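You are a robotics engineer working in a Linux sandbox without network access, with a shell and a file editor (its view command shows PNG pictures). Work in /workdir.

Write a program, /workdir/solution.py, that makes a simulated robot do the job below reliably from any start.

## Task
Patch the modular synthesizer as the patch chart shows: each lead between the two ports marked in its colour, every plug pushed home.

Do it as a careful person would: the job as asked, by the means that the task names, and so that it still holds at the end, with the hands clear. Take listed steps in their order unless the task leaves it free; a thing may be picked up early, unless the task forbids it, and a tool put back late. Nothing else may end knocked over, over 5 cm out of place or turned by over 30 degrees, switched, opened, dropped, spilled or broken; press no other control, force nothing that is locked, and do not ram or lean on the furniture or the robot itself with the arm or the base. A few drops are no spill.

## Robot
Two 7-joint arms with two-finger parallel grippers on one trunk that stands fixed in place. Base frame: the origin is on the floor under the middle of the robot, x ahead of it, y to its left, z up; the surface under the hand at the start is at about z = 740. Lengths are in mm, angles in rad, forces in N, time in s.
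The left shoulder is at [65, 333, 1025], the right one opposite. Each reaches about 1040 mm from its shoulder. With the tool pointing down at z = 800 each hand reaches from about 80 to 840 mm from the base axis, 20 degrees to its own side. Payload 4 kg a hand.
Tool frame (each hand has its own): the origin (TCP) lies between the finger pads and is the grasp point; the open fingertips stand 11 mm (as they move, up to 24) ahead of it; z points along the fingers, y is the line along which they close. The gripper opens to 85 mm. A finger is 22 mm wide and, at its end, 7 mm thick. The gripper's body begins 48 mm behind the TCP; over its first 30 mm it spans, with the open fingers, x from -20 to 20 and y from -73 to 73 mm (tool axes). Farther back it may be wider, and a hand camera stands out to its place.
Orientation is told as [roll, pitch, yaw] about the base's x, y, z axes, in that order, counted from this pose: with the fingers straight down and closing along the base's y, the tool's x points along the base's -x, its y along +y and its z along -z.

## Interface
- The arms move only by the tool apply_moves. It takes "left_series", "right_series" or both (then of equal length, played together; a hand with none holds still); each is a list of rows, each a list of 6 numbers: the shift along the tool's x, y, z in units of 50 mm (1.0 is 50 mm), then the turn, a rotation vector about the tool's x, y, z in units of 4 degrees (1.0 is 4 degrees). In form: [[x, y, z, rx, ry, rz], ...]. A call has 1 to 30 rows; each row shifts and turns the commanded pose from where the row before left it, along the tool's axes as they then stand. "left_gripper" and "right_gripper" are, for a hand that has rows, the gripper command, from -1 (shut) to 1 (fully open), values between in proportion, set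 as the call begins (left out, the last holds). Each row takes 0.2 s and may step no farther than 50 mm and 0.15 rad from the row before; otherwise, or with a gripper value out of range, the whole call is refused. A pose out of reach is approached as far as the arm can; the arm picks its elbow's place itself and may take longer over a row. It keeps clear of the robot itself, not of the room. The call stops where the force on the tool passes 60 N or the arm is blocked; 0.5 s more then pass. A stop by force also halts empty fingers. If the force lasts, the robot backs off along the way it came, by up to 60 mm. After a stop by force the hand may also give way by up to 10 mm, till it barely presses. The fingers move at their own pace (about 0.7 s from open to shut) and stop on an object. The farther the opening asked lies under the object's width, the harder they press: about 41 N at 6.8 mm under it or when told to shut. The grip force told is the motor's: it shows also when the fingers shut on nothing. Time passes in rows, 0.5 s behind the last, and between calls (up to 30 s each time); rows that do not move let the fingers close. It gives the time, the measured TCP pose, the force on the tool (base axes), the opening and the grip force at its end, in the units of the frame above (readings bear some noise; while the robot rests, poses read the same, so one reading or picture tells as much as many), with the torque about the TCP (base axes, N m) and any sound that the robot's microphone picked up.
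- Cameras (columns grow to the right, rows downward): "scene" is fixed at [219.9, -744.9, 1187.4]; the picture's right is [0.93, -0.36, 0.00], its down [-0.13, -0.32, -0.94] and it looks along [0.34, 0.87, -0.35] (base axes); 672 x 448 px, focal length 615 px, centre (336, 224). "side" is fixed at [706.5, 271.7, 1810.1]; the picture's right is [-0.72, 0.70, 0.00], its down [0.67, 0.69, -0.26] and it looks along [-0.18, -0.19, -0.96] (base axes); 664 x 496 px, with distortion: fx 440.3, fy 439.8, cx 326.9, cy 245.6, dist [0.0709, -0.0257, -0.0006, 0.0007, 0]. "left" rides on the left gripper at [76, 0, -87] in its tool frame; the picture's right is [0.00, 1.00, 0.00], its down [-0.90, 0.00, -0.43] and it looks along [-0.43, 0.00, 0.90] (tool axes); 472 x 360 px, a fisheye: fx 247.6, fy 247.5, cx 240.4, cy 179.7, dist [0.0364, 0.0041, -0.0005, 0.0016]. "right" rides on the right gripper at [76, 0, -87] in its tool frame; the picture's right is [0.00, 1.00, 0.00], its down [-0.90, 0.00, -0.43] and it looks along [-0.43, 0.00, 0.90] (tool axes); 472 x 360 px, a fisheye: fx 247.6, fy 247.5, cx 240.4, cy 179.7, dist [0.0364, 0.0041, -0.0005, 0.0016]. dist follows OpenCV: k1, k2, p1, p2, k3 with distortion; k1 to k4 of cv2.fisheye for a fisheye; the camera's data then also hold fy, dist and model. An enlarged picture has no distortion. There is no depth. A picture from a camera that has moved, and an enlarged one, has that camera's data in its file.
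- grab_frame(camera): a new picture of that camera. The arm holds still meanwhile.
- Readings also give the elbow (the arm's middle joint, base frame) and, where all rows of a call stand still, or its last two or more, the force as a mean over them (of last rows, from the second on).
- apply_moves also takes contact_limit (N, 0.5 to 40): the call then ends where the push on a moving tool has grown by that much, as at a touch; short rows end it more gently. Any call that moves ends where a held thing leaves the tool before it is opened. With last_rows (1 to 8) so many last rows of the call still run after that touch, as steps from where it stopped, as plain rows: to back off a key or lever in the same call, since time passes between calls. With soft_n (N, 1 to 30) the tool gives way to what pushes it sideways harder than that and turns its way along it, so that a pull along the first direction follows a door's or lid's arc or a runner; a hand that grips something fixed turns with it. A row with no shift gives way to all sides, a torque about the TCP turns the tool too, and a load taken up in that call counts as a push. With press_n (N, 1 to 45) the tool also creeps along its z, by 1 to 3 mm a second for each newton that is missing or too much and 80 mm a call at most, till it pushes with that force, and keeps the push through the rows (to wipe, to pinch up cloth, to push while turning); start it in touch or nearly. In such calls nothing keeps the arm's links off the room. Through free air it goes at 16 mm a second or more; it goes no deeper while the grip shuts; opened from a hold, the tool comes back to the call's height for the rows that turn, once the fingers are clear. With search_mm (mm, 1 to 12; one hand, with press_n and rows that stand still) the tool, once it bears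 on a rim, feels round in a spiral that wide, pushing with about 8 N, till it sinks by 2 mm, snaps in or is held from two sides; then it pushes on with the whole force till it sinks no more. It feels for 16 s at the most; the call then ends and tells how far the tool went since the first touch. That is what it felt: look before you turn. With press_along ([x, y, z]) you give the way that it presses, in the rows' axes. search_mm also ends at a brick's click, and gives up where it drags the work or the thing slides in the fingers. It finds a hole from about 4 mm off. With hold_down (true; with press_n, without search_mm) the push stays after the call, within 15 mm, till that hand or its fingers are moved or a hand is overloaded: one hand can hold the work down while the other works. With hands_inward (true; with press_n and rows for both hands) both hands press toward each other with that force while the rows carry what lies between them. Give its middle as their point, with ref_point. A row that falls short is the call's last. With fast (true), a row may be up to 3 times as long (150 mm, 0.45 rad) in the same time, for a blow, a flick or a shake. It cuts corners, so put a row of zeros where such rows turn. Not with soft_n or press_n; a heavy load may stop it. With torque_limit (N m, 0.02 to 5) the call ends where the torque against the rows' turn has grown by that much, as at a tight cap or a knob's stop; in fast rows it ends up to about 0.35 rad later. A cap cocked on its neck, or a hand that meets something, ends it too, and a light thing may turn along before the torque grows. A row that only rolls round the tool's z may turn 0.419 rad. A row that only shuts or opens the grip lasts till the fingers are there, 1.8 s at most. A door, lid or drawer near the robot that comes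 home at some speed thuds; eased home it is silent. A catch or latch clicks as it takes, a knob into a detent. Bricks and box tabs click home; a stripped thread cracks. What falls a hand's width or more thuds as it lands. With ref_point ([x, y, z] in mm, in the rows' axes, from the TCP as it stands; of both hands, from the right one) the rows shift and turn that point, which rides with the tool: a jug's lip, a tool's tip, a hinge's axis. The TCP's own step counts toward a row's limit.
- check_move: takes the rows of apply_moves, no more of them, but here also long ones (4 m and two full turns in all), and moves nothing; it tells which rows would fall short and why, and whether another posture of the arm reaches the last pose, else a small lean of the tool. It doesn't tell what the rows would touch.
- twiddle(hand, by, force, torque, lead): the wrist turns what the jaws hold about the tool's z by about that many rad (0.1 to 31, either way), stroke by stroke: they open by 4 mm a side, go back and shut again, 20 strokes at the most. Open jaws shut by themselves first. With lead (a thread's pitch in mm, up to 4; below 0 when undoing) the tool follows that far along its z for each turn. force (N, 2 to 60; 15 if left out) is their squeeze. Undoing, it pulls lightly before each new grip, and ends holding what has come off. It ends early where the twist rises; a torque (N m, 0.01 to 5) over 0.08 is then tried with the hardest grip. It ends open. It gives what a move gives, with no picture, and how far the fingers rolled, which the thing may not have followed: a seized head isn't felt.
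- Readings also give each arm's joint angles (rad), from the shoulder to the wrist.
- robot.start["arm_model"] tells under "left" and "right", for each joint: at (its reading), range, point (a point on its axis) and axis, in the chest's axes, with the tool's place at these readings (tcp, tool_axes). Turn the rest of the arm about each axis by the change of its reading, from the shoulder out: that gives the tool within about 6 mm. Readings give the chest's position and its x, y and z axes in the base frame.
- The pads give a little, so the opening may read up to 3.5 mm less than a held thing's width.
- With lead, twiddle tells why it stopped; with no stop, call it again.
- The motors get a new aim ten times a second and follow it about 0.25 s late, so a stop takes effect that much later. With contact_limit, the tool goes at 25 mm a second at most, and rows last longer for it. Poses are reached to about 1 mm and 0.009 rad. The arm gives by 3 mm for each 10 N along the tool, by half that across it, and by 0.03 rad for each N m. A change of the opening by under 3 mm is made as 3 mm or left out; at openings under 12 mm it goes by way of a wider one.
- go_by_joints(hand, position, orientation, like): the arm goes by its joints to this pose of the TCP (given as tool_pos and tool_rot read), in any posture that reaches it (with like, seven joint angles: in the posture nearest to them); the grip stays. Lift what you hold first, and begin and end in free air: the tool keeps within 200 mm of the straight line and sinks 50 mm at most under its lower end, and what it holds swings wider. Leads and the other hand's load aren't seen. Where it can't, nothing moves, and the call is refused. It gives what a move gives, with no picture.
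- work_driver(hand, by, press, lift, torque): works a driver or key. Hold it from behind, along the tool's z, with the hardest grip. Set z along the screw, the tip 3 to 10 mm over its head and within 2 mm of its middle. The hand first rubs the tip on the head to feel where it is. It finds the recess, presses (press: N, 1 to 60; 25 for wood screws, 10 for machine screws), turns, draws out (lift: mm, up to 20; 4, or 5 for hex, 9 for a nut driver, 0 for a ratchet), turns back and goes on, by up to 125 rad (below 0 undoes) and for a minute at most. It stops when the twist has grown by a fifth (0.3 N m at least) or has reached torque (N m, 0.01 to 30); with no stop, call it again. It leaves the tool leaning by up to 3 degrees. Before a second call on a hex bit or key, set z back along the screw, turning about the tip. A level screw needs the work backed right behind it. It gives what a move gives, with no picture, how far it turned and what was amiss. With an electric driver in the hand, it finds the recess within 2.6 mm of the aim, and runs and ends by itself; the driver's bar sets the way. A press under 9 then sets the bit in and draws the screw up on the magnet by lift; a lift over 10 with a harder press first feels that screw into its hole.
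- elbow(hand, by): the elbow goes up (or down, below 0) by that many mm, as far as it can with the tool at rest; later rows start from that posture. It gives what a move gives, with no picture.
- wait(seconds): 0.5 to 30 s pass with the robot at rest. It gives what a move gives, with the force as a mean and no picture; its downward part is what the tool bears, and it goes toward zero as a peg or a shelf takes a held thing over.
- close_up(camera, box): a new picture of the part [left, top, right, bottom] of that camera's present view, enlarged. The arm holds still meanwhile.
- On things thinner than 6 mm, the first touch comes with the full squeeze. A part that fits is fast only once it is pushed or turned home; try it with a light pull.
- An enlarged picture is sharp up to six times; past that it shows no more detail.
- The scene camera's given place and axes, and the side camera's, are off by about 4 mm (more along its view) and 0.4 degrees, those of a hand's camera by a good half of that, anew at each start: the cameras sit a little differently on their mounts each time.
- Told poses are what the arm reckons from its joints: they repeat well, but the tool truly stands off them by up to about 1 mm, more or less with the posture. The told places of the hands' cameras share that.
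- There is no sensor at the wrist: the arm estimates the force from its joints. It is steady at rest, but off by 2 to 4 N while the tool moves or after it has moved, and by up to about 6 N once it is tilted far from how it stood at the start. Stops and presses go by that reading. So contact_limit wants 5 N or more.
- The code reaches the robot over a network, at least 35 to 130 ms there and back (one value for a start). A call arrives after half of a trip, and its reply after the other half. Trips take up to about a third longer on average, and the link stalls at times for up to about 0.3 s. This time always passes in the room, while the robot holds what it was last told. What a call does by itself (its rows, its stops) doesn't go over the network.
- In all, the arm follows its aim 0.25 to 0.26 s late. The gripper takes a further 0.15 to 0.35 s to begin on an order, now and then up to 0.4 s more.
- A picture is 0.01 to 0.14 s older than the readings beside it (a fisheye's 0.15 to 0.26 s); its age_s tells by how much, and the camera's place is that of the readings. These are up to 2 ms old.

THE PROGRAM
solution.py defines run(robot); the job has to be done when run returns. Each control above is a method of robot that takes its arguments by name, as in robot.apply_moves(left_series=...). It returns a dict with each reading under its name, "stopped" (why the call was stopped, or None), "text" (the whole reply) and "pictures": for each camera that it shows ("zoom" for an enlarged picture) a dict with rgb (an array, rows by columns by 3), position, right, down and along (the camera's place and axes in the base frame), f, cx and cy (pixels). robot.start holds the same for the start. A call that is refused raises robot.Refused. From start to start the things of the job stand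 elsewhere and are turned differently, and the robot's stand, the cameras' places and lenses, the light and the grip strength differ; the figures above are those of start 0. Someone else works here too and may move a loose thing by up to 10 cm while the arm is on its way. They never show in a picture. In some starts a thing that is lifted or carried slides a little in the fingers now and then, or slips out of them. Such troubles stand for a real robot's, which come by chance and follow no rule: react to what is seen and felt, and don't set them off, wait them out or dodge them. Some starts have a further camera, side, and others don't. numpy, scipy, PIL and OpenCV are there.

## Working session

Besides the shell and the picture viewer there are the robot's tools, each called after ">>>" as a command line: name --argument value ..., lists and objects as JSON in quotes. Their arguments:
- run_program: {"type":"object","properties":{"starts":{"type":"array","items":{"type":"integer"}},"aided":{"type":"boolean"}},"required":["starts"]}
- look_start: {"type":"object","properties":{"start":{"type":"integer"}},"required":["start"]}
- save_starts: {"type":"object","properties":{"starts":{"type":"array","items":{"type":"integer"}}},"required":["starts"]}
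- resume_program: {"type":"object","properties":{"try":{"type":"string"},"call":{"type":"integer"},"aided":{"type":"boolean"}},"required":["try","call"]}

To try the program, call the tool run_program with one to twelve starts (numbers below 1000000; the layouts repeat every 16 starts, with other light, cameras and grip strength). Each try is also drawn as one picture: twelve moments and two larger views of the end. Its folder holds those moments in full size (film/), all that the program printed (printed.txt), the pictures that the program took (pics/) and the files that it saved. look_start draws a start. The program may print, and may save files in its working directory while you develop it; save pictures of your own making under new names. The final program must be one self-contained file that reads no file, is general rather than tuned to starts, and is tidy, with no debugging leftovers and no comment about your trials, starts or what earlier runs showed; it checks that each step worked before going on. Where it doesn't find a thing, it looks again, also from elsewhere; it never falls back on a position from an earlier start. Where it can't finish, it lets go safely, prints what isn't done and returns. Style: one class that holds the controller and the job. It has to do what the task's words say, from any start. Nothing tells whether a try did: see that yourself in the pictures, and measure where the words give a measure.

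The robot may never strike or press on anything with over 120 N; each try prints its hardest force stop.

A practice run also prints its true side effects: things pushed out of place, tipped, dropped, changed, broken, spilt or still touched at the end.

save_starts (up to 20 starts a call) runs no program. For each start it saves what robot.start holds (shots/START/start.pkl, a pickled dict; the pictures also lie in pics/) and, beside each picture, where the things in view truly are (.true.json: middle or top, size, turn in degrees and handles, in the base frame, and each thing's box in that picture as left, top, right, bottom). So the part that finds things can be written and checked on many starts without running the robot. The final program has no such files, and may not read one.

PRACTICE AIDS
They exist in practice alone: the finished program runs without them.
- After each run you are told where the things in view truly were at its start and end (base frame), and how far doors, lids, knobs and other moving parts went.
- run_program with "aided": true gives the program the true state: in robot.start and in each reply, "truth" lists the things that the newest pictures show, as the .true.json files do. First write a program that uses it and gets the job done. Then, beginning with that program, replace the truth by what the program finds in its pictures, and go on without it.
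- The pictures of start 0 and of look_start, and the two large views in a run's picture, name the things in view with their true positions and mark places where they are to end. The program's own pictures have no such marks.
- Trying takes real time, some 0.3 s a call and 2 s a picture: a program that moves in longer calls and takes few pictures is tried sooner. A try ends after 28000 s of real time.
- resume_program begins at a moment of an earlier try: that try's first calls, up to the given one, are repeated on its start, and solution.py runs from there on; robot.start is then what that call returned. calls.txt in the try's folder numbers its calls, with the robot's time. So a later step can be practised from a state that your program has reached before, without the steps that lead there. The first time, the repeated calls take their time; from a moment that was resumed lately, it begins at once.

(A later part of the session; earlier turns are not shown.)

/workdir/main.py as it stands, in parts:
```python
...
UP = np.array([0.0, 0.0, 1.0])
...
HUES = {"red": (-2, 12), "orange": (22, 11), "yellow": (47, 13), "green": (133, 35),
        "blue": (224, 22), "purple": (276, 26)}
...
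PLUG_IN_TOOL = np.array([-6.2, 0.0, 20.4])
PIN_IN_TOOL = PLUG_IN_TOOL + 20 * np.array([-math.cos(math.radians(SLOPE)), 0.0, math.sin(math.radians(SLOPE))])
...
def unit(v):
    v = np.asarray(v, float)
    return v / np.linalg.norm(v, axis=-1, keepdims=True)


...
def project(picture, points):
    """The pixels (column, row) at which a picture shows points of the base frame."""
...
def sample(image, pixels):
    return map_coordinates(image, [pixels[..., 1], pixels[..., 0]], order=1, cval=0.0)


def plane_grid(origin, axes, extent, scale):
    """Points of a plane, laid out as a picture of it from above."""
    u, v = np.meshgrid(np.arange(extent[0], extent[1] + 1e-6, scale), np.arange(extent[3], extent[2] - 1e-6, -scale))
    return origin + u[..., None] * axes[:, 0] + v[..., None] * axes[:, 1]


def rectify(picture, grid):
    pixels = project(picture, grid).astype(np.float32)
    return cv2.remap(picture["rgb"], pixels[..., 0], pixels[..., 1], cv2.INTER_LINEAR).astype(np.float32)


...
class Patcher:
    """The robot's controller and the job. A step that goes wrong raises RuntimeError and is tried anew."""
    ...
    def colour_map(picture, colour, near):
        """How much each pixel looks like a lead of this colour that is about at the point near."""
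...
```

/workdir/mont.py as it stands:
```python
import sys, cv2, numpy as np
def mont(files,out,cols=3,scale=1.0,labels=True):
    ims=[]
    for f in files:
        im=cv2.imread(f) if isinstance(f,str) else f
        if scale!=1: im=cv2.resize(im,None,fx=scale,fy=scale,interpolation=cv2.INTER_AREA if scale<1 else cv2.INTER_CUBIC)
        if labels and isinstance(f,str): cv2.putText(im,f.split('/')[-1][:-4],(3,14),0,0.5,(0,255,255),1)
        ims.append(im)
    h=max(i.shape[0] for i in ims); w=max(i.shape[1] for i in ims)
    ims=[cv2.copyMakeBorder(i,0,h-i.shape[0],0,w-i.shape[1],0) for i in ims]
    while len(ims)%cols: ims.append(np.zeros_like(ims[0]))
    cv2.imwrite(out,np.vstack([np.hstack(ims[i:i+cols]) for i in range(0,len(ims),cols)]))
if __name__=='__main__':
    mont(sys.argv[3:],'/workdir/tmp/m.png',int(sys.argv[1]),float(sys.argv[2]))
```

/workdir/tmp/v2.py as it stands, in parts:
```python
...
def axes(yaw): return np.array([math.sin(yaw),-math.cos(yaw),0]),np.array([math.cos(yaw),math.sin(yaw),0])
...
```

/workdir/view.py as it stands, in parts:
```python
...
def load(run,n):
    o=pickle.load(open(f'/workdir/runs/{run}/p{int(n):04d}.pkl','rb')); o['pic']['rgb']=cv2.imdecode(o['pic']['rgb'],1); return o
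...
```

```bash
cd /workdir && cat dev.py mk.sh view.py; ls; ls tmp | head -100
```

```text
# ---- dev harness
import pickle, time as _time, traceback
np.set_printoptions(suppress=True, linewidth=200, precision=1)
ONLY = None
FORCE = {}
SAVE = True
class Logged:
    def __init__(s, robot): s.r = robot; s.start = robot.start; s.Refused = robot.Refused; s.n = 0; s.log = open('log.txt', 'w'); s.truth = None; s.last = robot.start
    def __getattr__(s, name):
        def f(**k):
            s.n += 1
            o = getattr(s.r, name)(**k)
            if o.get('truth'): s.truth = o['truth']
            if name in ('grab_frame', 'close_up'):
                s.log.write(f"{s.n} {name} {k}\n")
            else:
                s.last = o
                t = f"{s.n} t{o['time_s']:.0f} {name[:5]}"
                for h in SIDE:
                    if h + '_series' in k or k.get('hand') == h:
                        q = np.array(o[h + '_joint angles']); r = np.array(s.start['arm_model'][h]['range']); m = np.minimum(q - r[:, 0], r[:, 1] - q)
                        t += f" |{h[0]} n{len(k.get(h + '_series', []))} {np.round(o[h + '_tool_pos'], 1)} w{o[h + '_width']} F{np.round(o[h + '_wrist_force'])} q{np.round(q, 1)} el{np.round(o[h + '_elbow'])}" + (f" MARGIN j{m.argmin() + 1} {m.min():.2f}" if m.min() < 0.15 else '')
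                ex = [l for l in o['text'].split('\n') if l and not l.startswith(('left', 'right', 'chest', 'time_s'))]
                s.log.write(t + ' ' + ' / '.join(ex) + '\n')
            s.log.flush()
            return o
        return f
def note(P, *a):
    t = ' '.join(str(x) for x in a); P.robot.log.write('## ' + t + '\n'); P.robot.log.flush()
def tplugs(P, colour):
    return [(np.array(t['centre']), t.get('tilt')) for t in P.robot.truth or [] if t['name'] == colour + ' plug']
def near(P, colour, place):
    T = tplugs(P, colour)
    if not T: return 'no truth'
    c, tilt = min(T, key=lambda t: np.linalg.norm(t[0] - place)); return f'err {place - c} tilt {tilt}'
class Dev(Patcher):
    def look(s, hand, pixels=None, margin=10):
        p = super().look(hand, pixels, margin)
        if SAVE: pickle.dump({'pic': {**p, 'rgb': cv2.imencode('.png', p['rgb'])[1]}, 'pose': s.pose(hand), 'panel': s.panel, 'truth': s.robot.truth, 'hand': hand}, open(f'p{s.robot.n:04d}.pkl', 'wb'))
        return p
    def calibrate(s, hand):
        r = super().calibrate(hand); note(s, 'calib', hand, r, s.camera_shift[hand]); return r
    def find_panel(s):
        super().find_panel(); note(s, 'panel', s.panel[0], round(s.panel_yaw(), 1), np.degrees(s.panel[1][:2, 2]))
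        if SAVE: np.save('map.npy', s.panel_map)
    def plan_order(s, chart):
        r = super().plan_order(chart); note(s, 'order', r, chart); return [c for c in r if not ONLY or c in ONLY]
    def lying_plugs(s, picture, colour, middle, reach):
        r = super().lying_plugs(picture, colour, middle, reach)
        if r: note(s, 'lying', colour, reach, *[f'{a:.2f} {b} {near(s, colour, b + 1.5 * c)};' for a, b, c in r])
        return r
    def grasps(s, hand, picture, colour, plugs):
        t = _time.time(); r = super().grasps(hand, picture, colour, plugs)
        if colour in FORCE and not s.missed: r.sort(key=lambda g: g['cost'] + abs(g['slack'] - FORCE[colour]) / 3)
        note(s, 'grasps', f'{_time.time() - t:.1f}s', *[f"c{g['cost']:.1f} a{g['awkward']:.1f} s{g['slack']:.0f} {g['place'][:2]} lean{np.degrees(g['pose'][1][2, :2]).round()};" for g in r[:4]]); return r
    def touch_down(s, hand, ease):
        r = super().touch_down(hand, ease); note(s, 'touch', round(r, 1)); return r
    def find_wall(s, picture):
        super().find_wall(picture); note(s, 'wall', s.wall, s.wall - s.panel[0][1], 'card', s.card.min(0), s.card.max(0))
    def dangling_plug(s, hand, colour):
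        r = super().dangling_plug(hand, colour); note(s, 'dangling', r[0], 'lean', np.degrees(r[1][:2]), round(s.plug_scores(r[2], r[0][None], r[1][None])[0], 2), near(s, colour, r[0] + 1.5 * r[1])); return r
    def register(s, hand, jack):
        r = super().register(hand, jack); note(s, 'register', hand, jack, r and round(r, 1), s.on_panel(JACKS[jack]), np.degrees(s.panel[1][:2, 2])); return r
    def line_up(s, hand, jack):
        r = super().line_up(hand, jack); p, a = s.pose(hand); note(s, 'azimuth', r, 'held', near(s, s.colour, p + a @ PLUG_IN_TOOL - 1.5 * UP)); return r
    def standing(s, picture, jack, colour):
        r = super().standing(picture, jack, colour); note(s, 'standing', jack, colour, round(r[0], 2), r[1]); return r
    def press(s, hand, jack, azimuth, search):
        r = super().press(hand, jack, azimuth, search); note(s, 'press', search, round(r, 1), 'off', s.pose(hand)[0] - s.at_jack(jack, azimuth)[0], 'rot', np.degrees(Rotation.from_matrix(s.pose(hand)[1] @ s.at_jack(jack, azimuth)[1].T).as_rotvec())); return r
    def next_step(s, colour, pair):
        note(s, 'STEP', colour, s.hold); s.colour = colour
        try: super().next_step(colour, pair)
        except RuntimeError as e: note(s, 'TROUBLE', e); raise
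def run(robot):
    P = Dev(Logged(robot)); t = _time.time()
    try: P.work()
    except Exception: traceback.print_exc(file=P.robot.log); traceback.print_exc()
    print('seated', len(P.seated), 'sim', P.state['time_s'], 'real', round(_time.time() - t))
#!/bin/bash
# usage: mk.sh [python list for ONLY]
cd /workdir; cat main.py dev.py > solution.py
[ -n "$1" ] && sed -i "s/^ONLY = None/ONLY = $1/" solution.py
python3 -m py_compile solution.py
import sys,pickle,cv2,numpy as np,glob
from mont import mont
def load(run,n):
    o=pickle.load(open(f'/workdir/runs/{run}/p{int(n):04d}.pkl','rb')); o['pic']['rgb']=cv2.imdecode(o['pic']['rgb'],1); return o
if __name__=='__main__':
    ims=[]
    for a in sys.argv[3:]:
        run,ns=a.split(':')
        for n in ns.split(','):
            im=load(run,n)['pic']['rgb'][:,:,::-1].copy(); cv2.putText(im,f'{run[-7:]} {n}',(3,14),0,0.5,(0,255,255),1); ims.append(im)
    mont(ims,'/workdir/tmp/m.png',int(sys.argv[1]),float(sys.argv[2]))
__pycache__
data
dev.py
exp.py
lib.py
main.py
mk.sh
mont.py
pics
runs
shots
solution.py
start0
tmp
view.py
chartfit.py
d2.py
dry.py
ed.py
edit1.py
edit2.py
edit3.py
exp1.py
exp2.py
g1.py
k1.py
k2.py
lay.pkl
lay.py
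m.png
m1.png
m2.png
m_left0.png
m_left1.png
m_right0.png
m_right1.png
m_scene0.png
m_scene1.png
m_scene2.png
m_scene3.png
m_side0.png
m_side1.png
m_side2.png
m_side3.png
main_022.py
main_023.py
off.py
s1.py
s2.py
s3.py
synth.pkl
t1.py
t2.py
t3.py
t4.py
t5.py
t6.py
top.py
tr.py
v1.py
v2.py
v3.py
v4.py
v5.py
v6.py
v7.py
v8.py
v9.py
wall.py
```

```bash
cd /workdir && cat tmp/top.py tmp/off.py tmp/dry.py tmp/ed.py; ls runs; grep -h "## press" runs/02[2-6]*/log.txt | awk '{print $3,$4}' | sort | uniq -c; grep -h -o "search[^/]*\|felt[^/]*\|heard[^/]*" runs/02[2-6]*/log.txt | sed 's/[0-9.]\+/N/g' | sort | uniq -c
```

```text
from off import *
lay=pickle.load(open('lay.pkl','rb'))
def top(i,names,ext,scale=1.0):
    g=plane_grid(np.array([0,0,742.]),np.eye(3),ext,scale)
    out=np.zeros(g.shape,np.float32); best=np.full(g.shape[:2],9.)
    for n in names:
        p=L(i,n); p=p.get('pic',p)
        if 'rgb' not in p: print(p.keys())
        v=rectify(p,g); px=project(p,g); h,w=p['rgb'].shape[:2]
        s=unit(g-p['position']); ang=np.arccos(s@p['along'])
        ok=(px[...,0]>0)&(px[...,0]<w-1)&(px[...,1]>0)&(px[...,1]<h-1)&((s@p['down']<0.15*(s@p['along']))|(p.get('model')!='fisheye'))
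        q=np.where(ok,1/p['f']*np.linalg.norm(g-p['position'],axis=2),9)
        m=q<best; out[m]=v[m]; best[m]=q[m]
    return out.astype(np.uint8)[:,:,::-1].copy()
if __name__=='__main__':
    ims=[]
    for i in map(int,sys.argv[2:]):
        s=sys.argv[1]
        im=top(i,[s+'0',s+'a',s+'b'],(380,900,170,510) if s=='L' else (380,900,-330,30)); cv2.putText(im,str(i),(5,20),0,0.7,(0,255,255),2); ims.append(im)
    mont(ims,'m.png',3,1)
import sys,pickle,time,math; sys.path.insert(0,'/workdir')
import numpy as np, cv2
np.set_printoptions(suppress=True,linewidth=200)
from main import *
from mont import mont
class Fake:
    def __init__(s): s.start=pickle.load(open('/workdir/shots/0/start.pkl','rb')); s.Refused=ValueError
def L(i,n): return pickle.load(open(f'/workdir/data/{i}/{n}.pkl','rb'))
from off import *
import random, main
lay=pickle.load(open('lay.pkl','rb'))
ch={'red':[(0,0),(1,0)],'yellow':[(0,1),(2,0)],'blue':[(1,1),(3,0)],'green':[(2,1),(4,1)],'orange':[(3,2),(4,0)],'purple':[(3,1),(5,1)],'black':[(4,2),(5,0)]}
BODY=np.array([[x,y,z] for lo,hi in GRIPPER for x in np.linspace(lo[0],hi[0],3) for y in np.linspace(lo[1],hi[1],3) for z in np.linspace(lo[2],hi[2],3)])
import os; BIAS=float(os.environ.get('BIAS',0))
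class Rob:
    Refused=KeyError
    def __init__(s,p): s.start=Fake().start; s.st=dict(s.start); s.n=0; s.t=0; s.p=p; s.warn={}
    def put(s,h,q):
        t,a,pts,_=s.P.forward(h,q); s.st={**s.st,h+'_joint angles':list(q),h+'_tool_pos':t,h+'_tool_rot':Rotation.from_matrix(a@TOOL_AT_ZERO).as_euler('xyz')}; s.pts=pts
    def pose(s,h): return np.array(s.st[h+'_tool_pos'],float),Rotation.from_euler('xyz',s.st[h+'_tool_rot']).as_matrix()@TOOL_AT_ZERO
    def w(s,kind,val):
        import inspect
        fn=[f.function for f in inspect.stack() if f.filename.endswith('main.py')]
        k=(kind,'<'.join(f for f in fn if f not in('call','work','patch','next_step','move_together','attempt','<genexpr>')))
        if val>s.warn.get(k,(-1e9,))[0]: s.warn[k]=(round(float(val)),s.n)
    def check(s,h,pose,pts=None):
        P=s.P
        if P.panel is None: return
        o=s.pose(OTHER[h]); d=np.linalg.norm(pose[0]-o[0]); body=pose[0]+BODY@pose[1].T
        if all(P.hold.values()) and d>250: s.w('tether',d)
        if P.hold[h] and any(c==P.colour for c in P.seated.values()):
            j=[j for j,c in P.seated.items() if c==P.colour][0]; dd=np.linalg.norm(pose[0]-P.on_panel(JACKS[j]))
            if dd>260: s.w('tether1',dd)
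        if d<500:
            g=gripper_gap((body-o[0])@o[1]).min()
            if g<25: s.w('hands',-g)
        if pts is not None and max(pts[3][1]+70,pts[5][1]+70,body[:,1].max())-P.wall>-10: s.w('wall',max(pts[3][1]+70,pts[5][1]+70,body[:,1].max())-P.wall)
        if pts is not None and P.seated:
            b=P.in_panel(body); m=(abs(b[:,0])<135)&(b[:,1]>-45)&(b[:,1]<130)
            if m.any() and b[m,2].min()<60: s.w('plugs',60-b[m,2].min())
        if pts is not None and body[:,2].min()<760: s.w('table',760-body[:,2].min())
    def fin(s,text=''):
        s.n+=1
        for h in SIDE:
            if s.P.hold[h] and random.random()<s.p: s.st={**s.st,h+'_width':random.choice([0,0,4.])}
        return {**s.st,'stopped':None,'text':text}
    def go_by_joints(s,hand,position,orientation,like):
        q0=np.array(s.st[hand+'_joint angles']); q1=np.array(like); a=s.pose(hand); t1,a1,_,_=s.P.forward(hand,q1)
        if np.linalg.norm(t1-position)>5: s.w('unreach',np.linalg.norm(t1-position))
        r=np.array(s.start['arm_model'][hand]['range']); m=np.minimum(q1-r[:,0],r[:,1]-q1)
        if m.min()<0.03: s.w(f'limit j{m.argmin()+1}',-100*m.min())
        for t in np.linspace(0,1,9):
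            tool,ax,pts,_=s.P.forward(hand,q0+t*(q1-q0)); s.check(hand,(tool,ax),pts)
            dv=np.linalg.norm(tool-between(a,(t1,a1),t)[0])
            if dv>130: s.w('dev',dv)
        s.t+=1+abs(q1-q0).max()/0.37; s.put(hand,q1); return s.fin()
    def apply_moves(s,contact_limit=None,press_n=None,**k):
        for h in SIDE:
            if h+'_series' not in k: continue
            p,a=s.pose(h); way=[]
            for r in k[h+'_series']:
                p=p+a@np.array(r[:3])*50; a=a@cv2.Rodrigues(np.radians(np.array(r[3:])*4.))[0]; way.append((p,a))
            if contact_limit: p[2]=max(p[2],764); p[1]=min(p[1],s.P.wall-19)
            if press_n: p[2]-=22
            q0=np.array(s.st[h+'_joint angles']); s.put(h,s.P.posture(h,p,a,True)); q1=np.array(s.st[h+'_joint angles'])
            if h=='left' and (abs(q1-q0).max()>1.0 or abs(q1[5])<0.25): s.w('leftrows',abs(q1-q0).max()*10)
            if h+'_gripper' in k: w=(k[h+'_gripper']+1)*42.5; s.st[h+'_width']=w if w>1 else (getattr(s,'thick',8.8) if random.random()>s.p*15 else 0)
            s.t+=0.5+0.2*len(way)
        for h in SIDE:
            if h+'_series' in k: s.check(h,s.pose(h))
        if press_n and random.random()<s.p*20:
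            h=[h for h in SIDE if h+'_series' in k][0]; s.st[h+'_tool_pos']=s.st[h+'_tool_pos']+[0,0,random.choice([6,14])]; return s.fin()
        return s.fin('snap')
    def wait(s,seconds): s.t+=seconds; return s.fin()
class Dry(Patcher):
    colour=None; bias={}
    def look(s,hand,pixels=None,margin=10): return {'hand':hand}
    def calibrate(s,h): return True
    def spot_panel(s,p): return s.lay[0]
    def fit_jacks(s,p,r): return r
    def match_panel(s,p,r,reach): return r
    def ink(s,*a): return None
    def chart_diagrams(s,p): return [(None,None)]
    def chart_marks(s,v): return ch
    def colour_map(s,*a): return None
    def lying_plugs(s,pic,c,middle,reach):
        pl=[(0.9,*p[1:]) for p in s.lay[1][c]]
        return [p for p in pl if abs(p[1][:2]-middle[:2]).max()<reach][:2]
    def lay_down(s,hand,colour): super().lay_down(hand,colour); s.lay[1][colour]=[(0.9,*p) for p in s.sighted[colour]]
    def find_card(s,v): s.card=s.panel[0]+[270,-40,92]+1.22*plane_grid(np.zeros(3),np.eye(3),CARD,6.).reshape(-1,3)@np.column_stack([heading(-90),pointing(0,-60)[:,2],UP]).T
    def find_wall(s,p): s.wall=s.panel[0][1]+395
    def grasps(s,hand,pic,colour,plugs):
        G=[]
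        for _,plug,axis in plugs:
            for slack in (0,45,75,105):
                place=plug-slack*axis; a,pose=s.grasp_pose(hand,place,axis,CABLE_RADIUS if slack else BARREL_RADIUS)
                G.append({'cost':a+s.shunned(place)+(3+slack/100)*(slack>0)+s.bias.setdefault((colour,slack),random.random()*BIAS),'awkward':a,'pose':pose,'place':place,'slack':slack,'plug':plug})
        G.sort(key=lambda g:g['cost']); s.cable=G[0]['slack']; return G
    def take(s,hand,hold,what,slack=0.0):
        s.robot.thick=3.3 if slack else 8.8; super().take(hand,hold,what,slack)
    def best_plugs(s,*a): return [(0.9,HANDOVER+np.random.randn(3)*8,unit(-UP+np.random.randn(3)*0.05))] if random.random()>s.robot.p*20 else []
    def refine_plug(s,v,p,a,f): return 0.9,p,a
    def standing(s,p,j,c): return (0.9,0.0) if random.random()>s.robot.p*8 else random.choice([(0.9,4.0),(0.1,0)])
    def next_step(s,c,p): s.colour=c; super().next_step(c,p)
    def plan_order(s,c): return ['red','yellow','blue','purple','orange','green','black']
def go(a):
    i,p,seed=a
    random.seed(seed); np.random.seed(seed); R=Rob(p); P=Dry(R); R.P=P; P.lay=(lay[i][0],dict(lay[i][1])); P.extra=[]
    import io,contextlib; f=io.StringIO()
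    with contextlib.redirect_stdout(f): P.work()
    return f'L{i} calls {R.n} t {R.t:.0f} seated {len(P.seated)} troubles {f.getvalue().count(chr(10))} hold {P.hold}'+('\n'+f.getvalue()[-700:] if len(P.seated)<14 else ''),R.warn
if __name__=='__main__':
    from multiprocessing import Pool
    p=float(sys.argv[1]); W={}
    jobs=[(int(i),p,k) for k,i in enumerate(sys.argv[2:])]
    for (i,_,_),(t,w) in zip(jobs,Pool(4).map(go,jobs)):
        print(t)
        for k,v in w.items(): W.setdefault(k,[]).append((v[0],i))
    for k,v in sorted(W.items()): print(k,sorted(v)[::-1][:3])
s = open('/workdir/main.py').read()
def rep(old, new):
    global s
    assert s.count(old) == 1, (s.count(old), old)
    s = s.replace(old, new)
def between(start, end, new):
    global s
    assert s.count(start) == 1, (s.count(start), start)
    i = s.index(start); j = s.index(end, i)
    s = s[:i] + new + s[j:]
def save():
    open('/workdir/main.py', 'w').write(s)
002_start15
003_start0
004_start0
005_start0
006_start0
007_start0
008_start0
009_start0
010_start0
011_start0
012_start0
013_start0
014_start0
015_start16
015_start17
015_start18
015_start19
015_start20
015_start21
015_start22
015_start23
016_start32
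016_start33
016_start34
016_start35
017_start36
017_start37
017_start38
017_start39
017_start40
017_start41
017_start42
017_start43
017_start44
017_start45
017_start46
017_start47
018_start0
018_start9
019_start9
020_start9
021_start9
022_start0
022_start11
022_start6
022_start9
023_start52
023_start54
023_start59
023_start60
024_start54
025_start0
026_start65
026_start68
026_start70
026_start76
027_start108
027_start76
027_start78
027_start92
    150 30 0.0
      1 30 10.0
      1 30 10.1
      1 30 10.3
      1 30 10.7
      1 30 10.9
      3 30 11.1
      1 30 13.1
      1 30 13.8
      1 30 15.1
      1 30 3.1
      1 30 4.2
      1 30 4.3
      1 30 4.7
      1 30 6.3
      1 30 8.9
      1 30 9.5
      1 30 9.9
      2 38 0.0
      1 38 10.1
      1 38 10.5
      1 38 12.0
      1 38 12.6
      1 38 13.1
      1 38 2.9
      1 38 4.0
      1 38 4.3
      1 38 7.1
      1 38 8.1
      1 38 8.6
      1 40 0.1
      1 40 0.8
      1 40 10.0
      1 40 10.2
      1 40 3.2
      1 40 3.8
      1 40 9.5
      7 heard: pop
    152 heard: snap 
      1 heard: thud
      1 heard: thud 
      1 heard: thud, thud 
```

```bash
cd /workdir && grep -h -B1 "## press" runs/026*/log.txt | grep -v "^--" | cut -c1-420 | sed 's/q\[[^]]*\] el\[[^]]*\]//' | grep -B1 "## press [0-9]* [1-9]\|## press [0-9]* 0.[1-9]" | head -60
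```

```text
482 t1029 apply |r n5 [639.1  21.9 832.1] w9.2 F[ 0. -8. 10.]  the right tool went since the first touch: [-0.8, 5.8, -3.2]
## press 30 13.1 off [ 0.1  5.5 13.1] rot [-0.6  1.  -1.7]
489 t1052 apply |r n5 [635.   14.5 829. ] w8.8 F[ 4. -4.  9.]  the right tool went since the first touch: [-5.2, -1.8, -2.9]
## press 30 9.9 off [-4.3 -1.6  9.9] rot [-0.2  0.6 -0.5]
491 t1070 apply |r n5 [635.2   8.7 827.2] w8.8 F[ 1. -1.  8.]  the right tool went since the first touch: [-0.2, -5.5, -2.1]
## press 38 8.1 off [-4.1 -7.4  8.1] rot [0.1 1.3 4.2]
--
824 t1794 apply |r n5 [638.8  10.3 832.8] w8.8 F[ 3. -1.  7.]  the right tool went since the first touch: [-1.2, -5.2, -1.3]
## press 30 13.8 off [-0.5 -4.6 13.8] rot [0.  1.4 1.4]
832 t1816 wait 
## press 30 10.9 off [ 4.4 -1.8 10.9] rot [ 2.5  8.2 -1.4]
834 t1834 apply |r n5 [637.7  13.2 832.1] w8.8 F[4. 0. 7.]  the right tool went since the first touch: [-4.5, -1.9, 0.4]
## press 38 13.1 off [-2.2 -1.6 13.1] rot [-0.2  1.1  0.3]
--
196 t388 wait 
## press 30 4.2 off [ 0.7 -0.4  4.2] rot [-0.1 -0.7 -0.1]
198 t406 apply |l n5 [634.4 226.5 821.8] w8.8 F[ 0. -2.  5.]  the left tool went since the first touch: [-1.0, 0.9, -0.3]
## press 38 4.3 off [0.8 0.4 4.3] rot [-2.1 -0.6  1.6]
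203 t428 wait 
## press 40 0.1 off [-3.1  0.1 -2.8] rot [-0.6 -5.  -0.3]
--
329 t692 wait 
## press 30 6.3 off [-4.2 -0.2  6.3] rot [-0.9 -0.7 -0.6]
--
617 t1291 wait 
## press 30 4.3 off [ 0.4 -1.4  4.3] rot [ 0.1 -0.5  0.5]
620 t1302 wait 
## press 38 4.0 off [ 0.  -1.9  4. ] rot [ 1.6 -1.4  1.1]
625 t1315 wait 
## press 40 3.2 off [ 0.4 -1.9  3.2] rot [ 1.9 -1.   1.4]
633 t1326 wait 
## press 30 3.1 off [ 0.8 -0.4  3.1] rot [0.3 0.1 0.8]
636 t1337 wait 
## press 38 2.9 off [-0.3 -1.   2.9] rot [ 1.8 -1.4  0.9]
641 t1356 wait 
## press 40 0.8 off [-0.4 -1.4  0.8] rot [ 4.  -1.3 -0.3]
--
158 t297 wait 
## press 30 4.7 off [ 1.  -1.6  4.7] rot [-0.4 -1.8  0.6]
--
667 t1340 wait 
## press 30 15.1 off [ 3.8  0.5 15.1] rot [ 0.3  1.2 -1.4]
675 t1360 wait 
## press 30 11.1 off [ 3.6 -3.5 11.1] rot [-0.6  3.6  0.3]
--
741 t1483 wait 
## press 30 8.9 off [ 2.1 -0.6  8.9] rot [-0.7  4.5 -1.3]
744 t1493 wait 
## press 38 10.1 off [ 0.4 -2.  10.1] rot [ 1.   2.1 -0.4]
748 t1514 apply |r n5 [644.8 119.9 829.5] w8.8 F[-1. -5. 11.]  the right tool went since the first touch: [-1.5, 5.6, -0.2]
## press 40 10.2 off [-0.6  4.9 10.2] rot [ 0.7  1.1 -2.3]
755 t1537 apply |r n5 [641.8 119.3 830.3] w8.8 F[ 2. -3.  9.]  the right tool went since the first touch: [-3.8, 3.3, -3.3]
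## press 30 11.1 off [-2.6  3.6 11.1] rot [-0.8  3.9 -0.4]
--
820 t1667 apply |r n5 [648.3 115.6 828.3] w8.8 F[-1. -6. 10.]  the right tool went since the first touch: [3.0, 1.3, -4.2]
## press 30 10.0 off [ 3.6  1.4 10. ] rot [-3.   5.7  0.1]
822 t1685 apply |r n5 [645.6 111.6 830.9] w8.8 F[-2. -2.  9.]  the right tool went since the first touch: [0.0, -1.1, 2.5]
## press 38 12.6 off [ 0.9 -2.6 12.6] rot [1.4 2.1 3.4]
829 t1708 apply |r n5 [648.1 114.3 828.3] w8.8 F[5. 1. 7.]  the right tool went since the first touch: [2.7, 0.1, -4.4]
## press 30 10.7 off [ 3.2 -0.2 10.7] rot [-1.8  6.   1.1]
```

```bash
cd /workdir/tmp && cat > h1.py <<'EOF'
from off import *
import glob,re
sys.path.insert(0,'/workdir'); from view import load
D=[]
for run in sorted(glob.glob('/workdir/runs/02[2-6]*')):
    name=run.split('/')[-1]; last=None; colour=None; hold=None
    try: lines=open(run+'/log.txt').read().split('\n')
    except: continue
    for l in lines:
        m=re.match(r'(\d+) close_up',l)
        if m: last=int(m[1])
        if l.startswith('## STEP'): colour=l.split()[2]; hold=l
        if l.startswith('## register') and 'None' not in l:
            hand=l.split()[2]
            if f"'{hand}': 'upright'" not in hold: continue
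            try: o=load(name,last)
            except Exception as e: continue
            p,a=o['pose']; nom=p+a@PLUG_IN_TOOL
            T=[t for t in o['truth'] or [] if t['name']==colour+' plug']
            err=None;tilt=None
            if T:
                t=min(T,key=lambda t:np.linalg.norm(np.array(t['centre'])-nom)); 
                if np.linalg.norm(np.array(t['centre'])-nom)<20:
                    e=np.array(t['centre'])-nom; b=unit(np.r_[a[:2,2],0]); err=np.array([e@b,e@np.cross(UP,b),e[2]]); tilt=t.get('tilt')
            D.append(dict(run=name,n=last,colour=colour,hand=hand,err=err,tilt=tilt,o=o))
pickle.dump(D,open('held.pkl','wb'))
print(len(D))
for d in D:
    if d['err'] is not None and (abs(d['err'][0])>2.5 or (d['tilt'] or 0)>6): print(d['run'],d['n'],d['colour'],d['hand'],d['err'].round(1),d['tilt'])
print([t for t in D[0]['o']['truth']][3])
import collections; print(collections.Counter((d['colour'],d['err'] is not None) for d in D))
EOF
python3 h1.py
```

```text
169
023_start59 395 orange right [-3.3  0.6  0.1] 1
026_start68 368 orange right [-2.7 -0.5  0.3] 0
026_start68 479 green right [ 7.7  0.3 -3.1] 1
026_start68 486 green right [ 7.6 -0.7 -0.6] 2
026_start76 154 yellow left [-0.3 -0.2 -0.1] 7
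026_start76 172 yellow right [-5.2  0.1  1.3] 0
026_start76 752 blue right [-7.8  0.3  1.3] 12
026_start76 914 blue right [-10.3   0.4   1. ] 23
{'name': 'yellow lead', 'centre': [516.0, -204.0, 742.0], 'corners': [[459.0, -157.0, 744.0], [534.0, -260.0, 742.0], [562.0, -241.0, 742.0], [492.0, -134.0, 744.0]], 'top_z': 744.0}
Counter({('blue', True): 33, ('yellow', True): 25, ('red', True): 24, ('green', True): 24, ('purple', False): 22, ('black', False): 21, ('orange', True): 20})
```

```bash
cd /workdir/tmp && cat > h2.py <<'EOF'
from off import *
D=pickle.load(open('held.pkl','rb'))
def view(d,sc=0.2):
    o=d['o']; p,a=o['pose']; pic=o['pic']
    c=p+a@PLUG_IN_TOOL; s=unit(c-pic['position']); y=a[:,1]; up=np.cross(y,s); up*=np.sign(up@a[:,0])
    g=plane_grid(c,np.column_stack([y,up,s]),(-14,14,-22,26),sc)
    im=rectify(pic,g).astype(np.uint8)[:,:,::-1].copy()
    cv2.line(im,(0,int(26/sc)),(10,int(26/sc)),(0,255,255),1)
    cv2.putText(im,f"{d['err'][0]:.1f} t{d['tilt']}" if d['err'] is not None else d['colour'],(3,12),0,0.45,(0,255,255),1)
    return im
if __name__=='__main__':
    sel=[d for d in D if d['err'] is not None and (abs(d['err'][0])>2.5 or (d['tilt'] or 0)>6)]
    sel+= [d for d in D if d['colour']=='black'][::2][:11]+[d for d in D if d['colour'] in('red','purple','orange','yellow')][::8][:11]
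    mont([view(d) for d in sel],'m.png',10,1)
EOF
python3 h2.py
```

```text
(no output)
```

View /workdir/tmp/m.png

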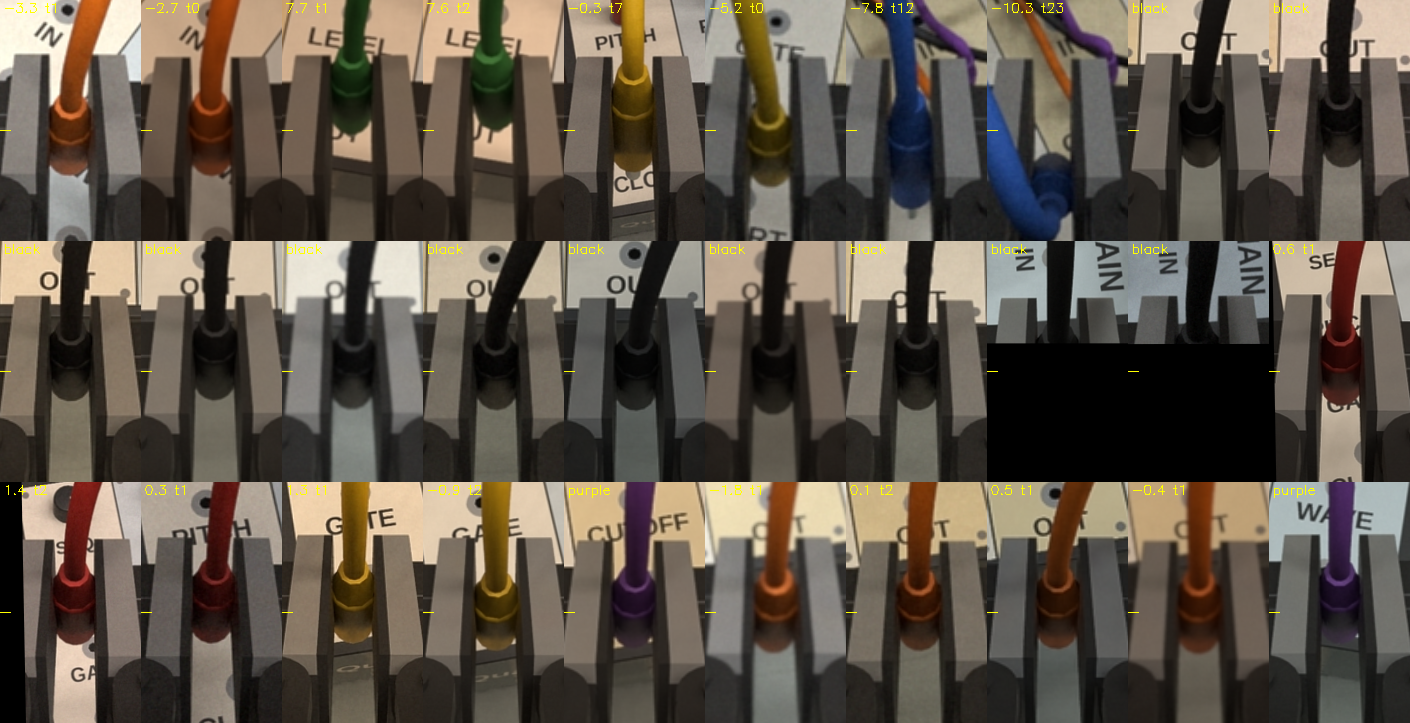

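```bash
cd /workdir/tmp && cat > h3.py <<'EOF'
from h2 import *
def measure(d):
    o=d['o']; place,axes=o['pose']; picture=o['pic']; colour=d['colour']
    ahead=unit(axes[:,2]*[1,1,0])
    rim=place+axes@(0.4*PLUG_IN_TOOL+0.6*PIN_IN_TOOL)
    offsets=np.arange(-12,12.1,0.25)
    bearings=np.radians(np.linspace(-50,50,9))
    arc=np.outer(-np.cos(bearings),ahead)+np.outer(np.sin(bearings),axes[:,1])
    likeness=Patcher.colour_map(picture,colour,rim)
    def prof(r,back=0): return sample(likeness,project(picture,rim+(offsets[:,None,None]+back)*ahead+r*arc)).mean(1)
    sc=sum(prof(4.5,b) for b in (1,2,4,6))/4-sum(prof(4.5,-b) for b in (1,2,3.5))/3
    return sc.max(),offsets[sc.argmax()]
R=[]
for d in D:
    s,o=measure(d); d['m']=(s,o); R.append((d['colour'],s,o,d['err'][0] if d['err'] is not None else np.nan,d['tilt']))
for c in [*HUES,'black']:
    r=np.array([x[1:4] for x in R if x[0]==c]); e=r[:,1]-r[:,2]
    print(c,'score',np.percentile(r[:,0],[0,10,50]).round(2),'meas',np.percentile(r[:,1],[0,10,50,90,100]).round(1),'err',np.nanpercentile(e,[0,10,50,90,100]).round(1))
print([ (x[0],round(x[1],2),x[2],round(x[3],1),x[4]) for x in R if abs(x[3])>2.5 or abs(x[2]-x[3])>2 or x[1]<0.5 or (np.isnan(x[3]) and abs(x[2])>2.5)])
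EOF
python3 h3.py 2>&1 | grep -v Warn | sed 's/np.float[0-9]*//g'
```

```text
  return _nanquantile_unchecked(
red score [0.55 0.6  0.69] meas [4.5 5.  6.  7.2 7.5] err [4.5 4.8 6.  7.  7.3]
orange score [0.53 0.54 0.62] meas [-1.8 -1.   1.1  5.3  5.8] err [-1.7 -0.1  1.4  6.3  6.8]
yellow score [0.51 0.55 0.63] meas [-3.8 -0.5  4.2  6.2  7.5] err [-0.8 -0.4  4.4  6.3  6.8]
green score [0.4  0.65 0.79] meas [ 4.5  5.   6.2  7.8 12. ] err [0.  5.1 6.3 7.1 7.5]
blue score [0.41 0.61 0.78] meas [-11.    4.8   6.    6.8   7. ] err [-1.2  4.8  5.9  6.9  7.2]
purple score [0.66 0.76 0.79] meas [4.  5.3 6.  7.  7.2] err [nan nan nan nan nan]
black score [0.3  0.46 0.89] meas [-1.5 -0.8  1.5 12.  12. ] err [nan nan nan nan nan]
[('red', (0.69), (7.5), (0.6), 1), ('red', (0.77), (4.75), (-0.0), 2), ('yellow', (0.63), (6.0), (0.2), 1), ('blue', (0.82), (6.75), (0.6), 1), ('blue', (0.85), (6.75), (1.9), 1), ('purple', (0.78), (6.0), nan, None), ('purple', (0.88), (6.5), nan, None), ('green', (0.79), (6.5), (0.4), 1), ('green', (0.83), (4.5), (-1.1), 1), ('black', (0.46), (12.0), nan, None), ('red', (0.83), (7.25), (1.4), 2), ('red', (0.7), (5.25), (0.7), 2), ('yellow', (0.73), (7.25), (1.3), 1), ('yellow', (0.61), (4.75), (0.2), 2), ('blue', (0.78), (6.25), (0.7), 1), ('blue', (0.86), (6.0), (1.1), 2), ('purple', (0.79), (5.5), nan, None), ('purple', (0.83), (4.0), nan, None), ('orange', (0.62), (5.75), (0.4), 1), ('orange', (0.62), (4.75), (-0.8), 1), ('green', (0.79), (7.25), (0.9), 2), ('green', (0.84), (5.0), (-0.9), 2), ('black', (0.3), (12.0), nan, None), ('red', (0.62), (7.25), (0.3), 1), ('red', (0.68), (6.0), (1.2), 1), ('yellow', (0.63), (5.25), (-1.5), 2), ('yellow', (0.66), (5.0), (0.6), 4), ('blue', (0.75), (6.0), (-1.2), 2), ('blue', (0.8), (5.75), (1.0), 1), ('purple',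 (0.79), (6.25), nan, None), ('purple', (0.75), (6.5), nan, None), ('red', (0.71), (6.25), (-0.5), 1), ('red', (0.6), (6.0), (1.0), 1), ('yellow', (0.54), (7.5), (1.3), 1), ('blue', (0.7), (6.25), (-0.8), 1), ('blue', (0.74), (5.0), (0.1), 2), ('purple', (0.78), (6.0), nan, None), ('purple', (0.8), (6.0), nan, None), ('green', (0.79), (6.5), (-0.2), 1), ('green', (0.72), (6.25), (1.2), 1), ('black', (0.41), (12.0), nan, None), ('red', (0.63), (6.0), (-0.4), 1), ('red', (0.55), (6.75), (1.1), 2), ('yellow', (0.61), (5.25), (-0.9), 2), ('blue', (0.56), (6.75), (-0.1), 1), ('blue', (0.6), (4.75), (-1.1), 1), ('orange', (0.54), (1.25), (-0.9), 2), ('orange', (0.54), (5.0), (-1.4), 2), ('black', (0.47), (-1.25), nan, None), ('red', (0.74), (5.5), (-0.5), 2), ('red', (0.64), (7.0), (-0.3), 1), ('yellow', (0.65), (4.5), (-1.1), 1), ('purple', (0.81), (5.75), nan, None), ('purple', (0.81), (7.25), nan, None), ('green', (0.86), (5.5), (-0.6), 2), ('green', (0.82), (7.75), (0.2), 1), ('red', (0.77), (5.75), (-0.4), 1), ('red', (0.68), (5.75), (-0.6), 1), ('yellow', (0.71), (6.0), (-0.5), 1), ('yellow', (0.62), (5.5), (0.3), 2), ('blue', (0.78), (6.25), (0.3), 1), ('blue', (0.84), (5.0), (-1.7), 2), ('purple', (0.79), (5.75), nan, None), ('purple', (0.8), (5.25), nan, None), ('orange', (0.68), (5.0), (-1.8), 1), ('orange', (0.56), (-1.75), (-3.3), 1), ('green', (0.78), (6.75), (-0.0), 0), ('green', (0.82), (6.0), (-0.3), 2), ('black', (0.5), (12.0), nan, None), ('red', (0.76), (5.25), (-0.3), 1), ('red', (0.7), (7.0), (0.1), 1), ('yellow', (0.75), (6.25), (-0.1), 2), ('blue', (0.84), (6.25), (0.4), 2), ('blue', (0.88), (6.25), (-0.4), 2), ('purple', (0.85), (6.5), nan, None), ('purple', (0.85), (5.75), nan, None), ('orange', (0.64), (5.25), (0.1), 2), ('orange', (0.64), (4.5), (-1.1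), 1), ('green', (0.81), (6.25), (0.4), 1), ('green', (0.84), (6.0), (-1.2), 1), ('black', (0.5), (12.0), nan, None), ('red', (0.61), (4.5), (-1.2), 2), ('red', (0.7), (5.75), (0.2), 3), ('yellow', (0.6), (4.25), (-1.6), 2), ('blue', (0.57), (6.5), (0.3), 2), ('blue', (0.71), (5.5), (-1.0), 1), ('purple', (0.71), (6.75), nan, None), ('purple', (0.8), (6.75), nan, None), ('orange', (0.53), (5.75), (-0.5), 2), ('green', (0.71), (5.0), (-0.5), 2), ('green', (0.77), (7.0), (0.7), 1), ('black', (0.99), (11.75), nan, None), ('red', (0.61), (6.25), (0.1), 1), ('red', (0.58), (6.75), (0.7), 0), ('purple', (0.66), (5.0), nan, None), ('purple', (0.78), (7.0), nan, None), ('orange', (0.69), (-1.5), (-2.7), 0), ('green', (0.7), (4.75), (-1.6), 0), ('green', (0.4), (7.75), (7.7), 1), ('green', (0.41), (12.0), (7.6), 2), ('black', (0.55), (11.75), nan, None), ('green', (0.63), (6.5), (1.0), 1), ('green', (0.75), (5.25), (-1.5), 1), ('green', (0.8), (5.25), (-1.7), 1), ('red', (0.7), (5.0), (-0.1), 2), ('red', (0.65), (7.25), (0.2), 2), ('yellow', (0.62), (4.75), (-0.2), 3), ('blue', (0.78), (4.75), (-0.8), 2), ('blue', (0.8), (7.0), (0.3), 3), ('purple', (0.78), (6.75), nan, None), ('purple', (0.78), (7.25), nan, None), ('green', (0.81), (5.75), (0.5), 2), ('green', (0.75), (9.0), (1.6), 1), ('black', (0.61), (12.0), nan, None), ('black', (0.6), (12.0), nan, None), ('red', (0.73), (6.75), (-0.3), 1), ('red', (0.76), (5.0), (-0.7), 2), ('yellow', (0.51), (-3.75), (-5.2), 0), ('purple', (0.82), (5.75), nan, None), ('purple', (0.78), (5.5), nan, None), ('orange', (0.68), (4.75), (-0.9), 2), ('green', (0.8), (6.5), (-0.5), 1), ('green', (0.76), (6.25), (-0.2), 1), ('black', (0.59), (12.0), nan, None), ('blue', (0.83), (6.0), (-0.4), 1), ('blue', (0.63), (6.0), (0.3), 1), ('blue', (0.68),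 (6.25), (0.0), 1), ('blue', (0.79), (5.75), (-0.7), 0), ('blue', (0.79), (6.25), (0.4), 1), ('blue', (0.76), (-9.0), (-7.8), 12), ('blue', (0.74), (6.0), (-1.2), 0), ('blue', (0.78), (5.25), (-0.1), 1), ('blue', (0.79), (4.5), (-0.4), 3), ('blue', (0.76), (6.25), (-0.2), 0), ('blue', (0.81), (6.0), (0.6), 1), ('blue', (0.41), (-11.0), (-10.3), 23), ('blue', (0.77), (6.75), (-0.1), 1), ('blue', (0.78), (5.5), (-0.1), 1), ('blue', (0.82), (5.25), (0.1), 2)]
```

```bash
cd /workdir/tmp && cat > h3.py <<'EOF'
from h2 import *
import warnings; warnings.simplefilter('ignore')
def measure(d):
    o=d['o']; place,axes=o['pose']; picture=o['pic']; colour=d['colour']
    ahead=unit(axes[:,2]*[1,1,0])
    rim=place+axes@(0.4*PLUG_IN_TOOL+0.6*PIN_IN_TOOL)
    offsets=np.arange(-12,12.1,0.25)
    bearings=np.radians(np.linspace(-45,45,10))
    arc=np.outer(-np.cos(bearings),ahead)+np.outer(np.sin(bearings),axes[:,1])
    likeness=Patcher.colour_map(picture,colour,rim)
    pale=np.log(cv2.GaussianBlur(picture['rgb'].astype(np.float32),(0,0),0.8).min(2)+20)
    def prof(im,back): return sample(im,project(picture,rim+(offsets[:,None,None]+back)*ahead+4.5*arc))
    sc=np.median(prof(pale,-0.7)-prof(pale,0.7),axis=1)*np.minimum(1,2*prof(likeness,7).mean(1))*(1-prof(likeness,-2).mean(1))
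    return sc.max(),offsets[sc.argmax()]
R=[]
for d in D:
    s,o=measure(d); d['m']=(s,o); R.append((d['colour'],s,o,d['err'][0] if d['err'] is not None else np.nan,d['tilt']))
for c in [*HUES,'black']:
    r=np.array([x[1:4] for x in R if x[0]==c]); e=r[:,1]-r[:,2]
    print(c,'score',np.percentile(r[:,0],[0,10,50]).round(2),'meas',np.percentile(r[:,1],[0,10,50,90,100]).round(1),'err',np.nanpercentile(e,[0,10,50,90,100]).round(1))
bad=[i for i,x in enumerate(R) if abs(x[3])>2.5 or abs(x[2]-x[3])>2.5 or x[1]<0.12 or (np.isnan(x[3]) and abs(x[2])>2.5)]
ims=[]
for i in bad[:30]:
    im=view(D[i]); cv2.putText(im,f"m{R[i][2]:.1f} s{R[i][1]:.2f}",(3,230),0,0.45,(0,255,255),1); ims.append(im)
print(len(bad)); mont(ims,'m.png',10,1)
EOF
python3 h3.py
```

```text
red score [0.81 0.85 0.97] meas [-1.  -0.9  0.2  1.2  1.8] err [-1.  -0.9  0.1  1.1  1.8]
orange score [0.28 0.66 0.75] meas [-2.  -1.1  0.   1.   1.2] err [-1.7 -0.4  0.6  1.3  1.7]
yellow score [0.17 0.24 0.89] meas [-4.5 -1.7  0.5  1.9  5.2] err [-2.8 -0.7  0.3  1.3  6.2]
green score [0.16 0.18 0.29] meas [-1.2 -0.5  0.6  7.7  8.2] err [-1.  -0.7  0.9  7.5  8.9]
blue score [0.16 0.18 0.56] meas [-10.8  -3.4   0.    5.1   7.8] err [-5.  -1.2  0.1  5.6  8.2]
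purple score [0.15 0.16 0.21] meas [-0.2  0.   3.4  8.2  9.2] err [nan nan nan nan nan]
black score [0.   0.   0.09] meas [-12.  -12.   -1.2   0.8   1.8] err [nan nan nan nan nan]
42
```

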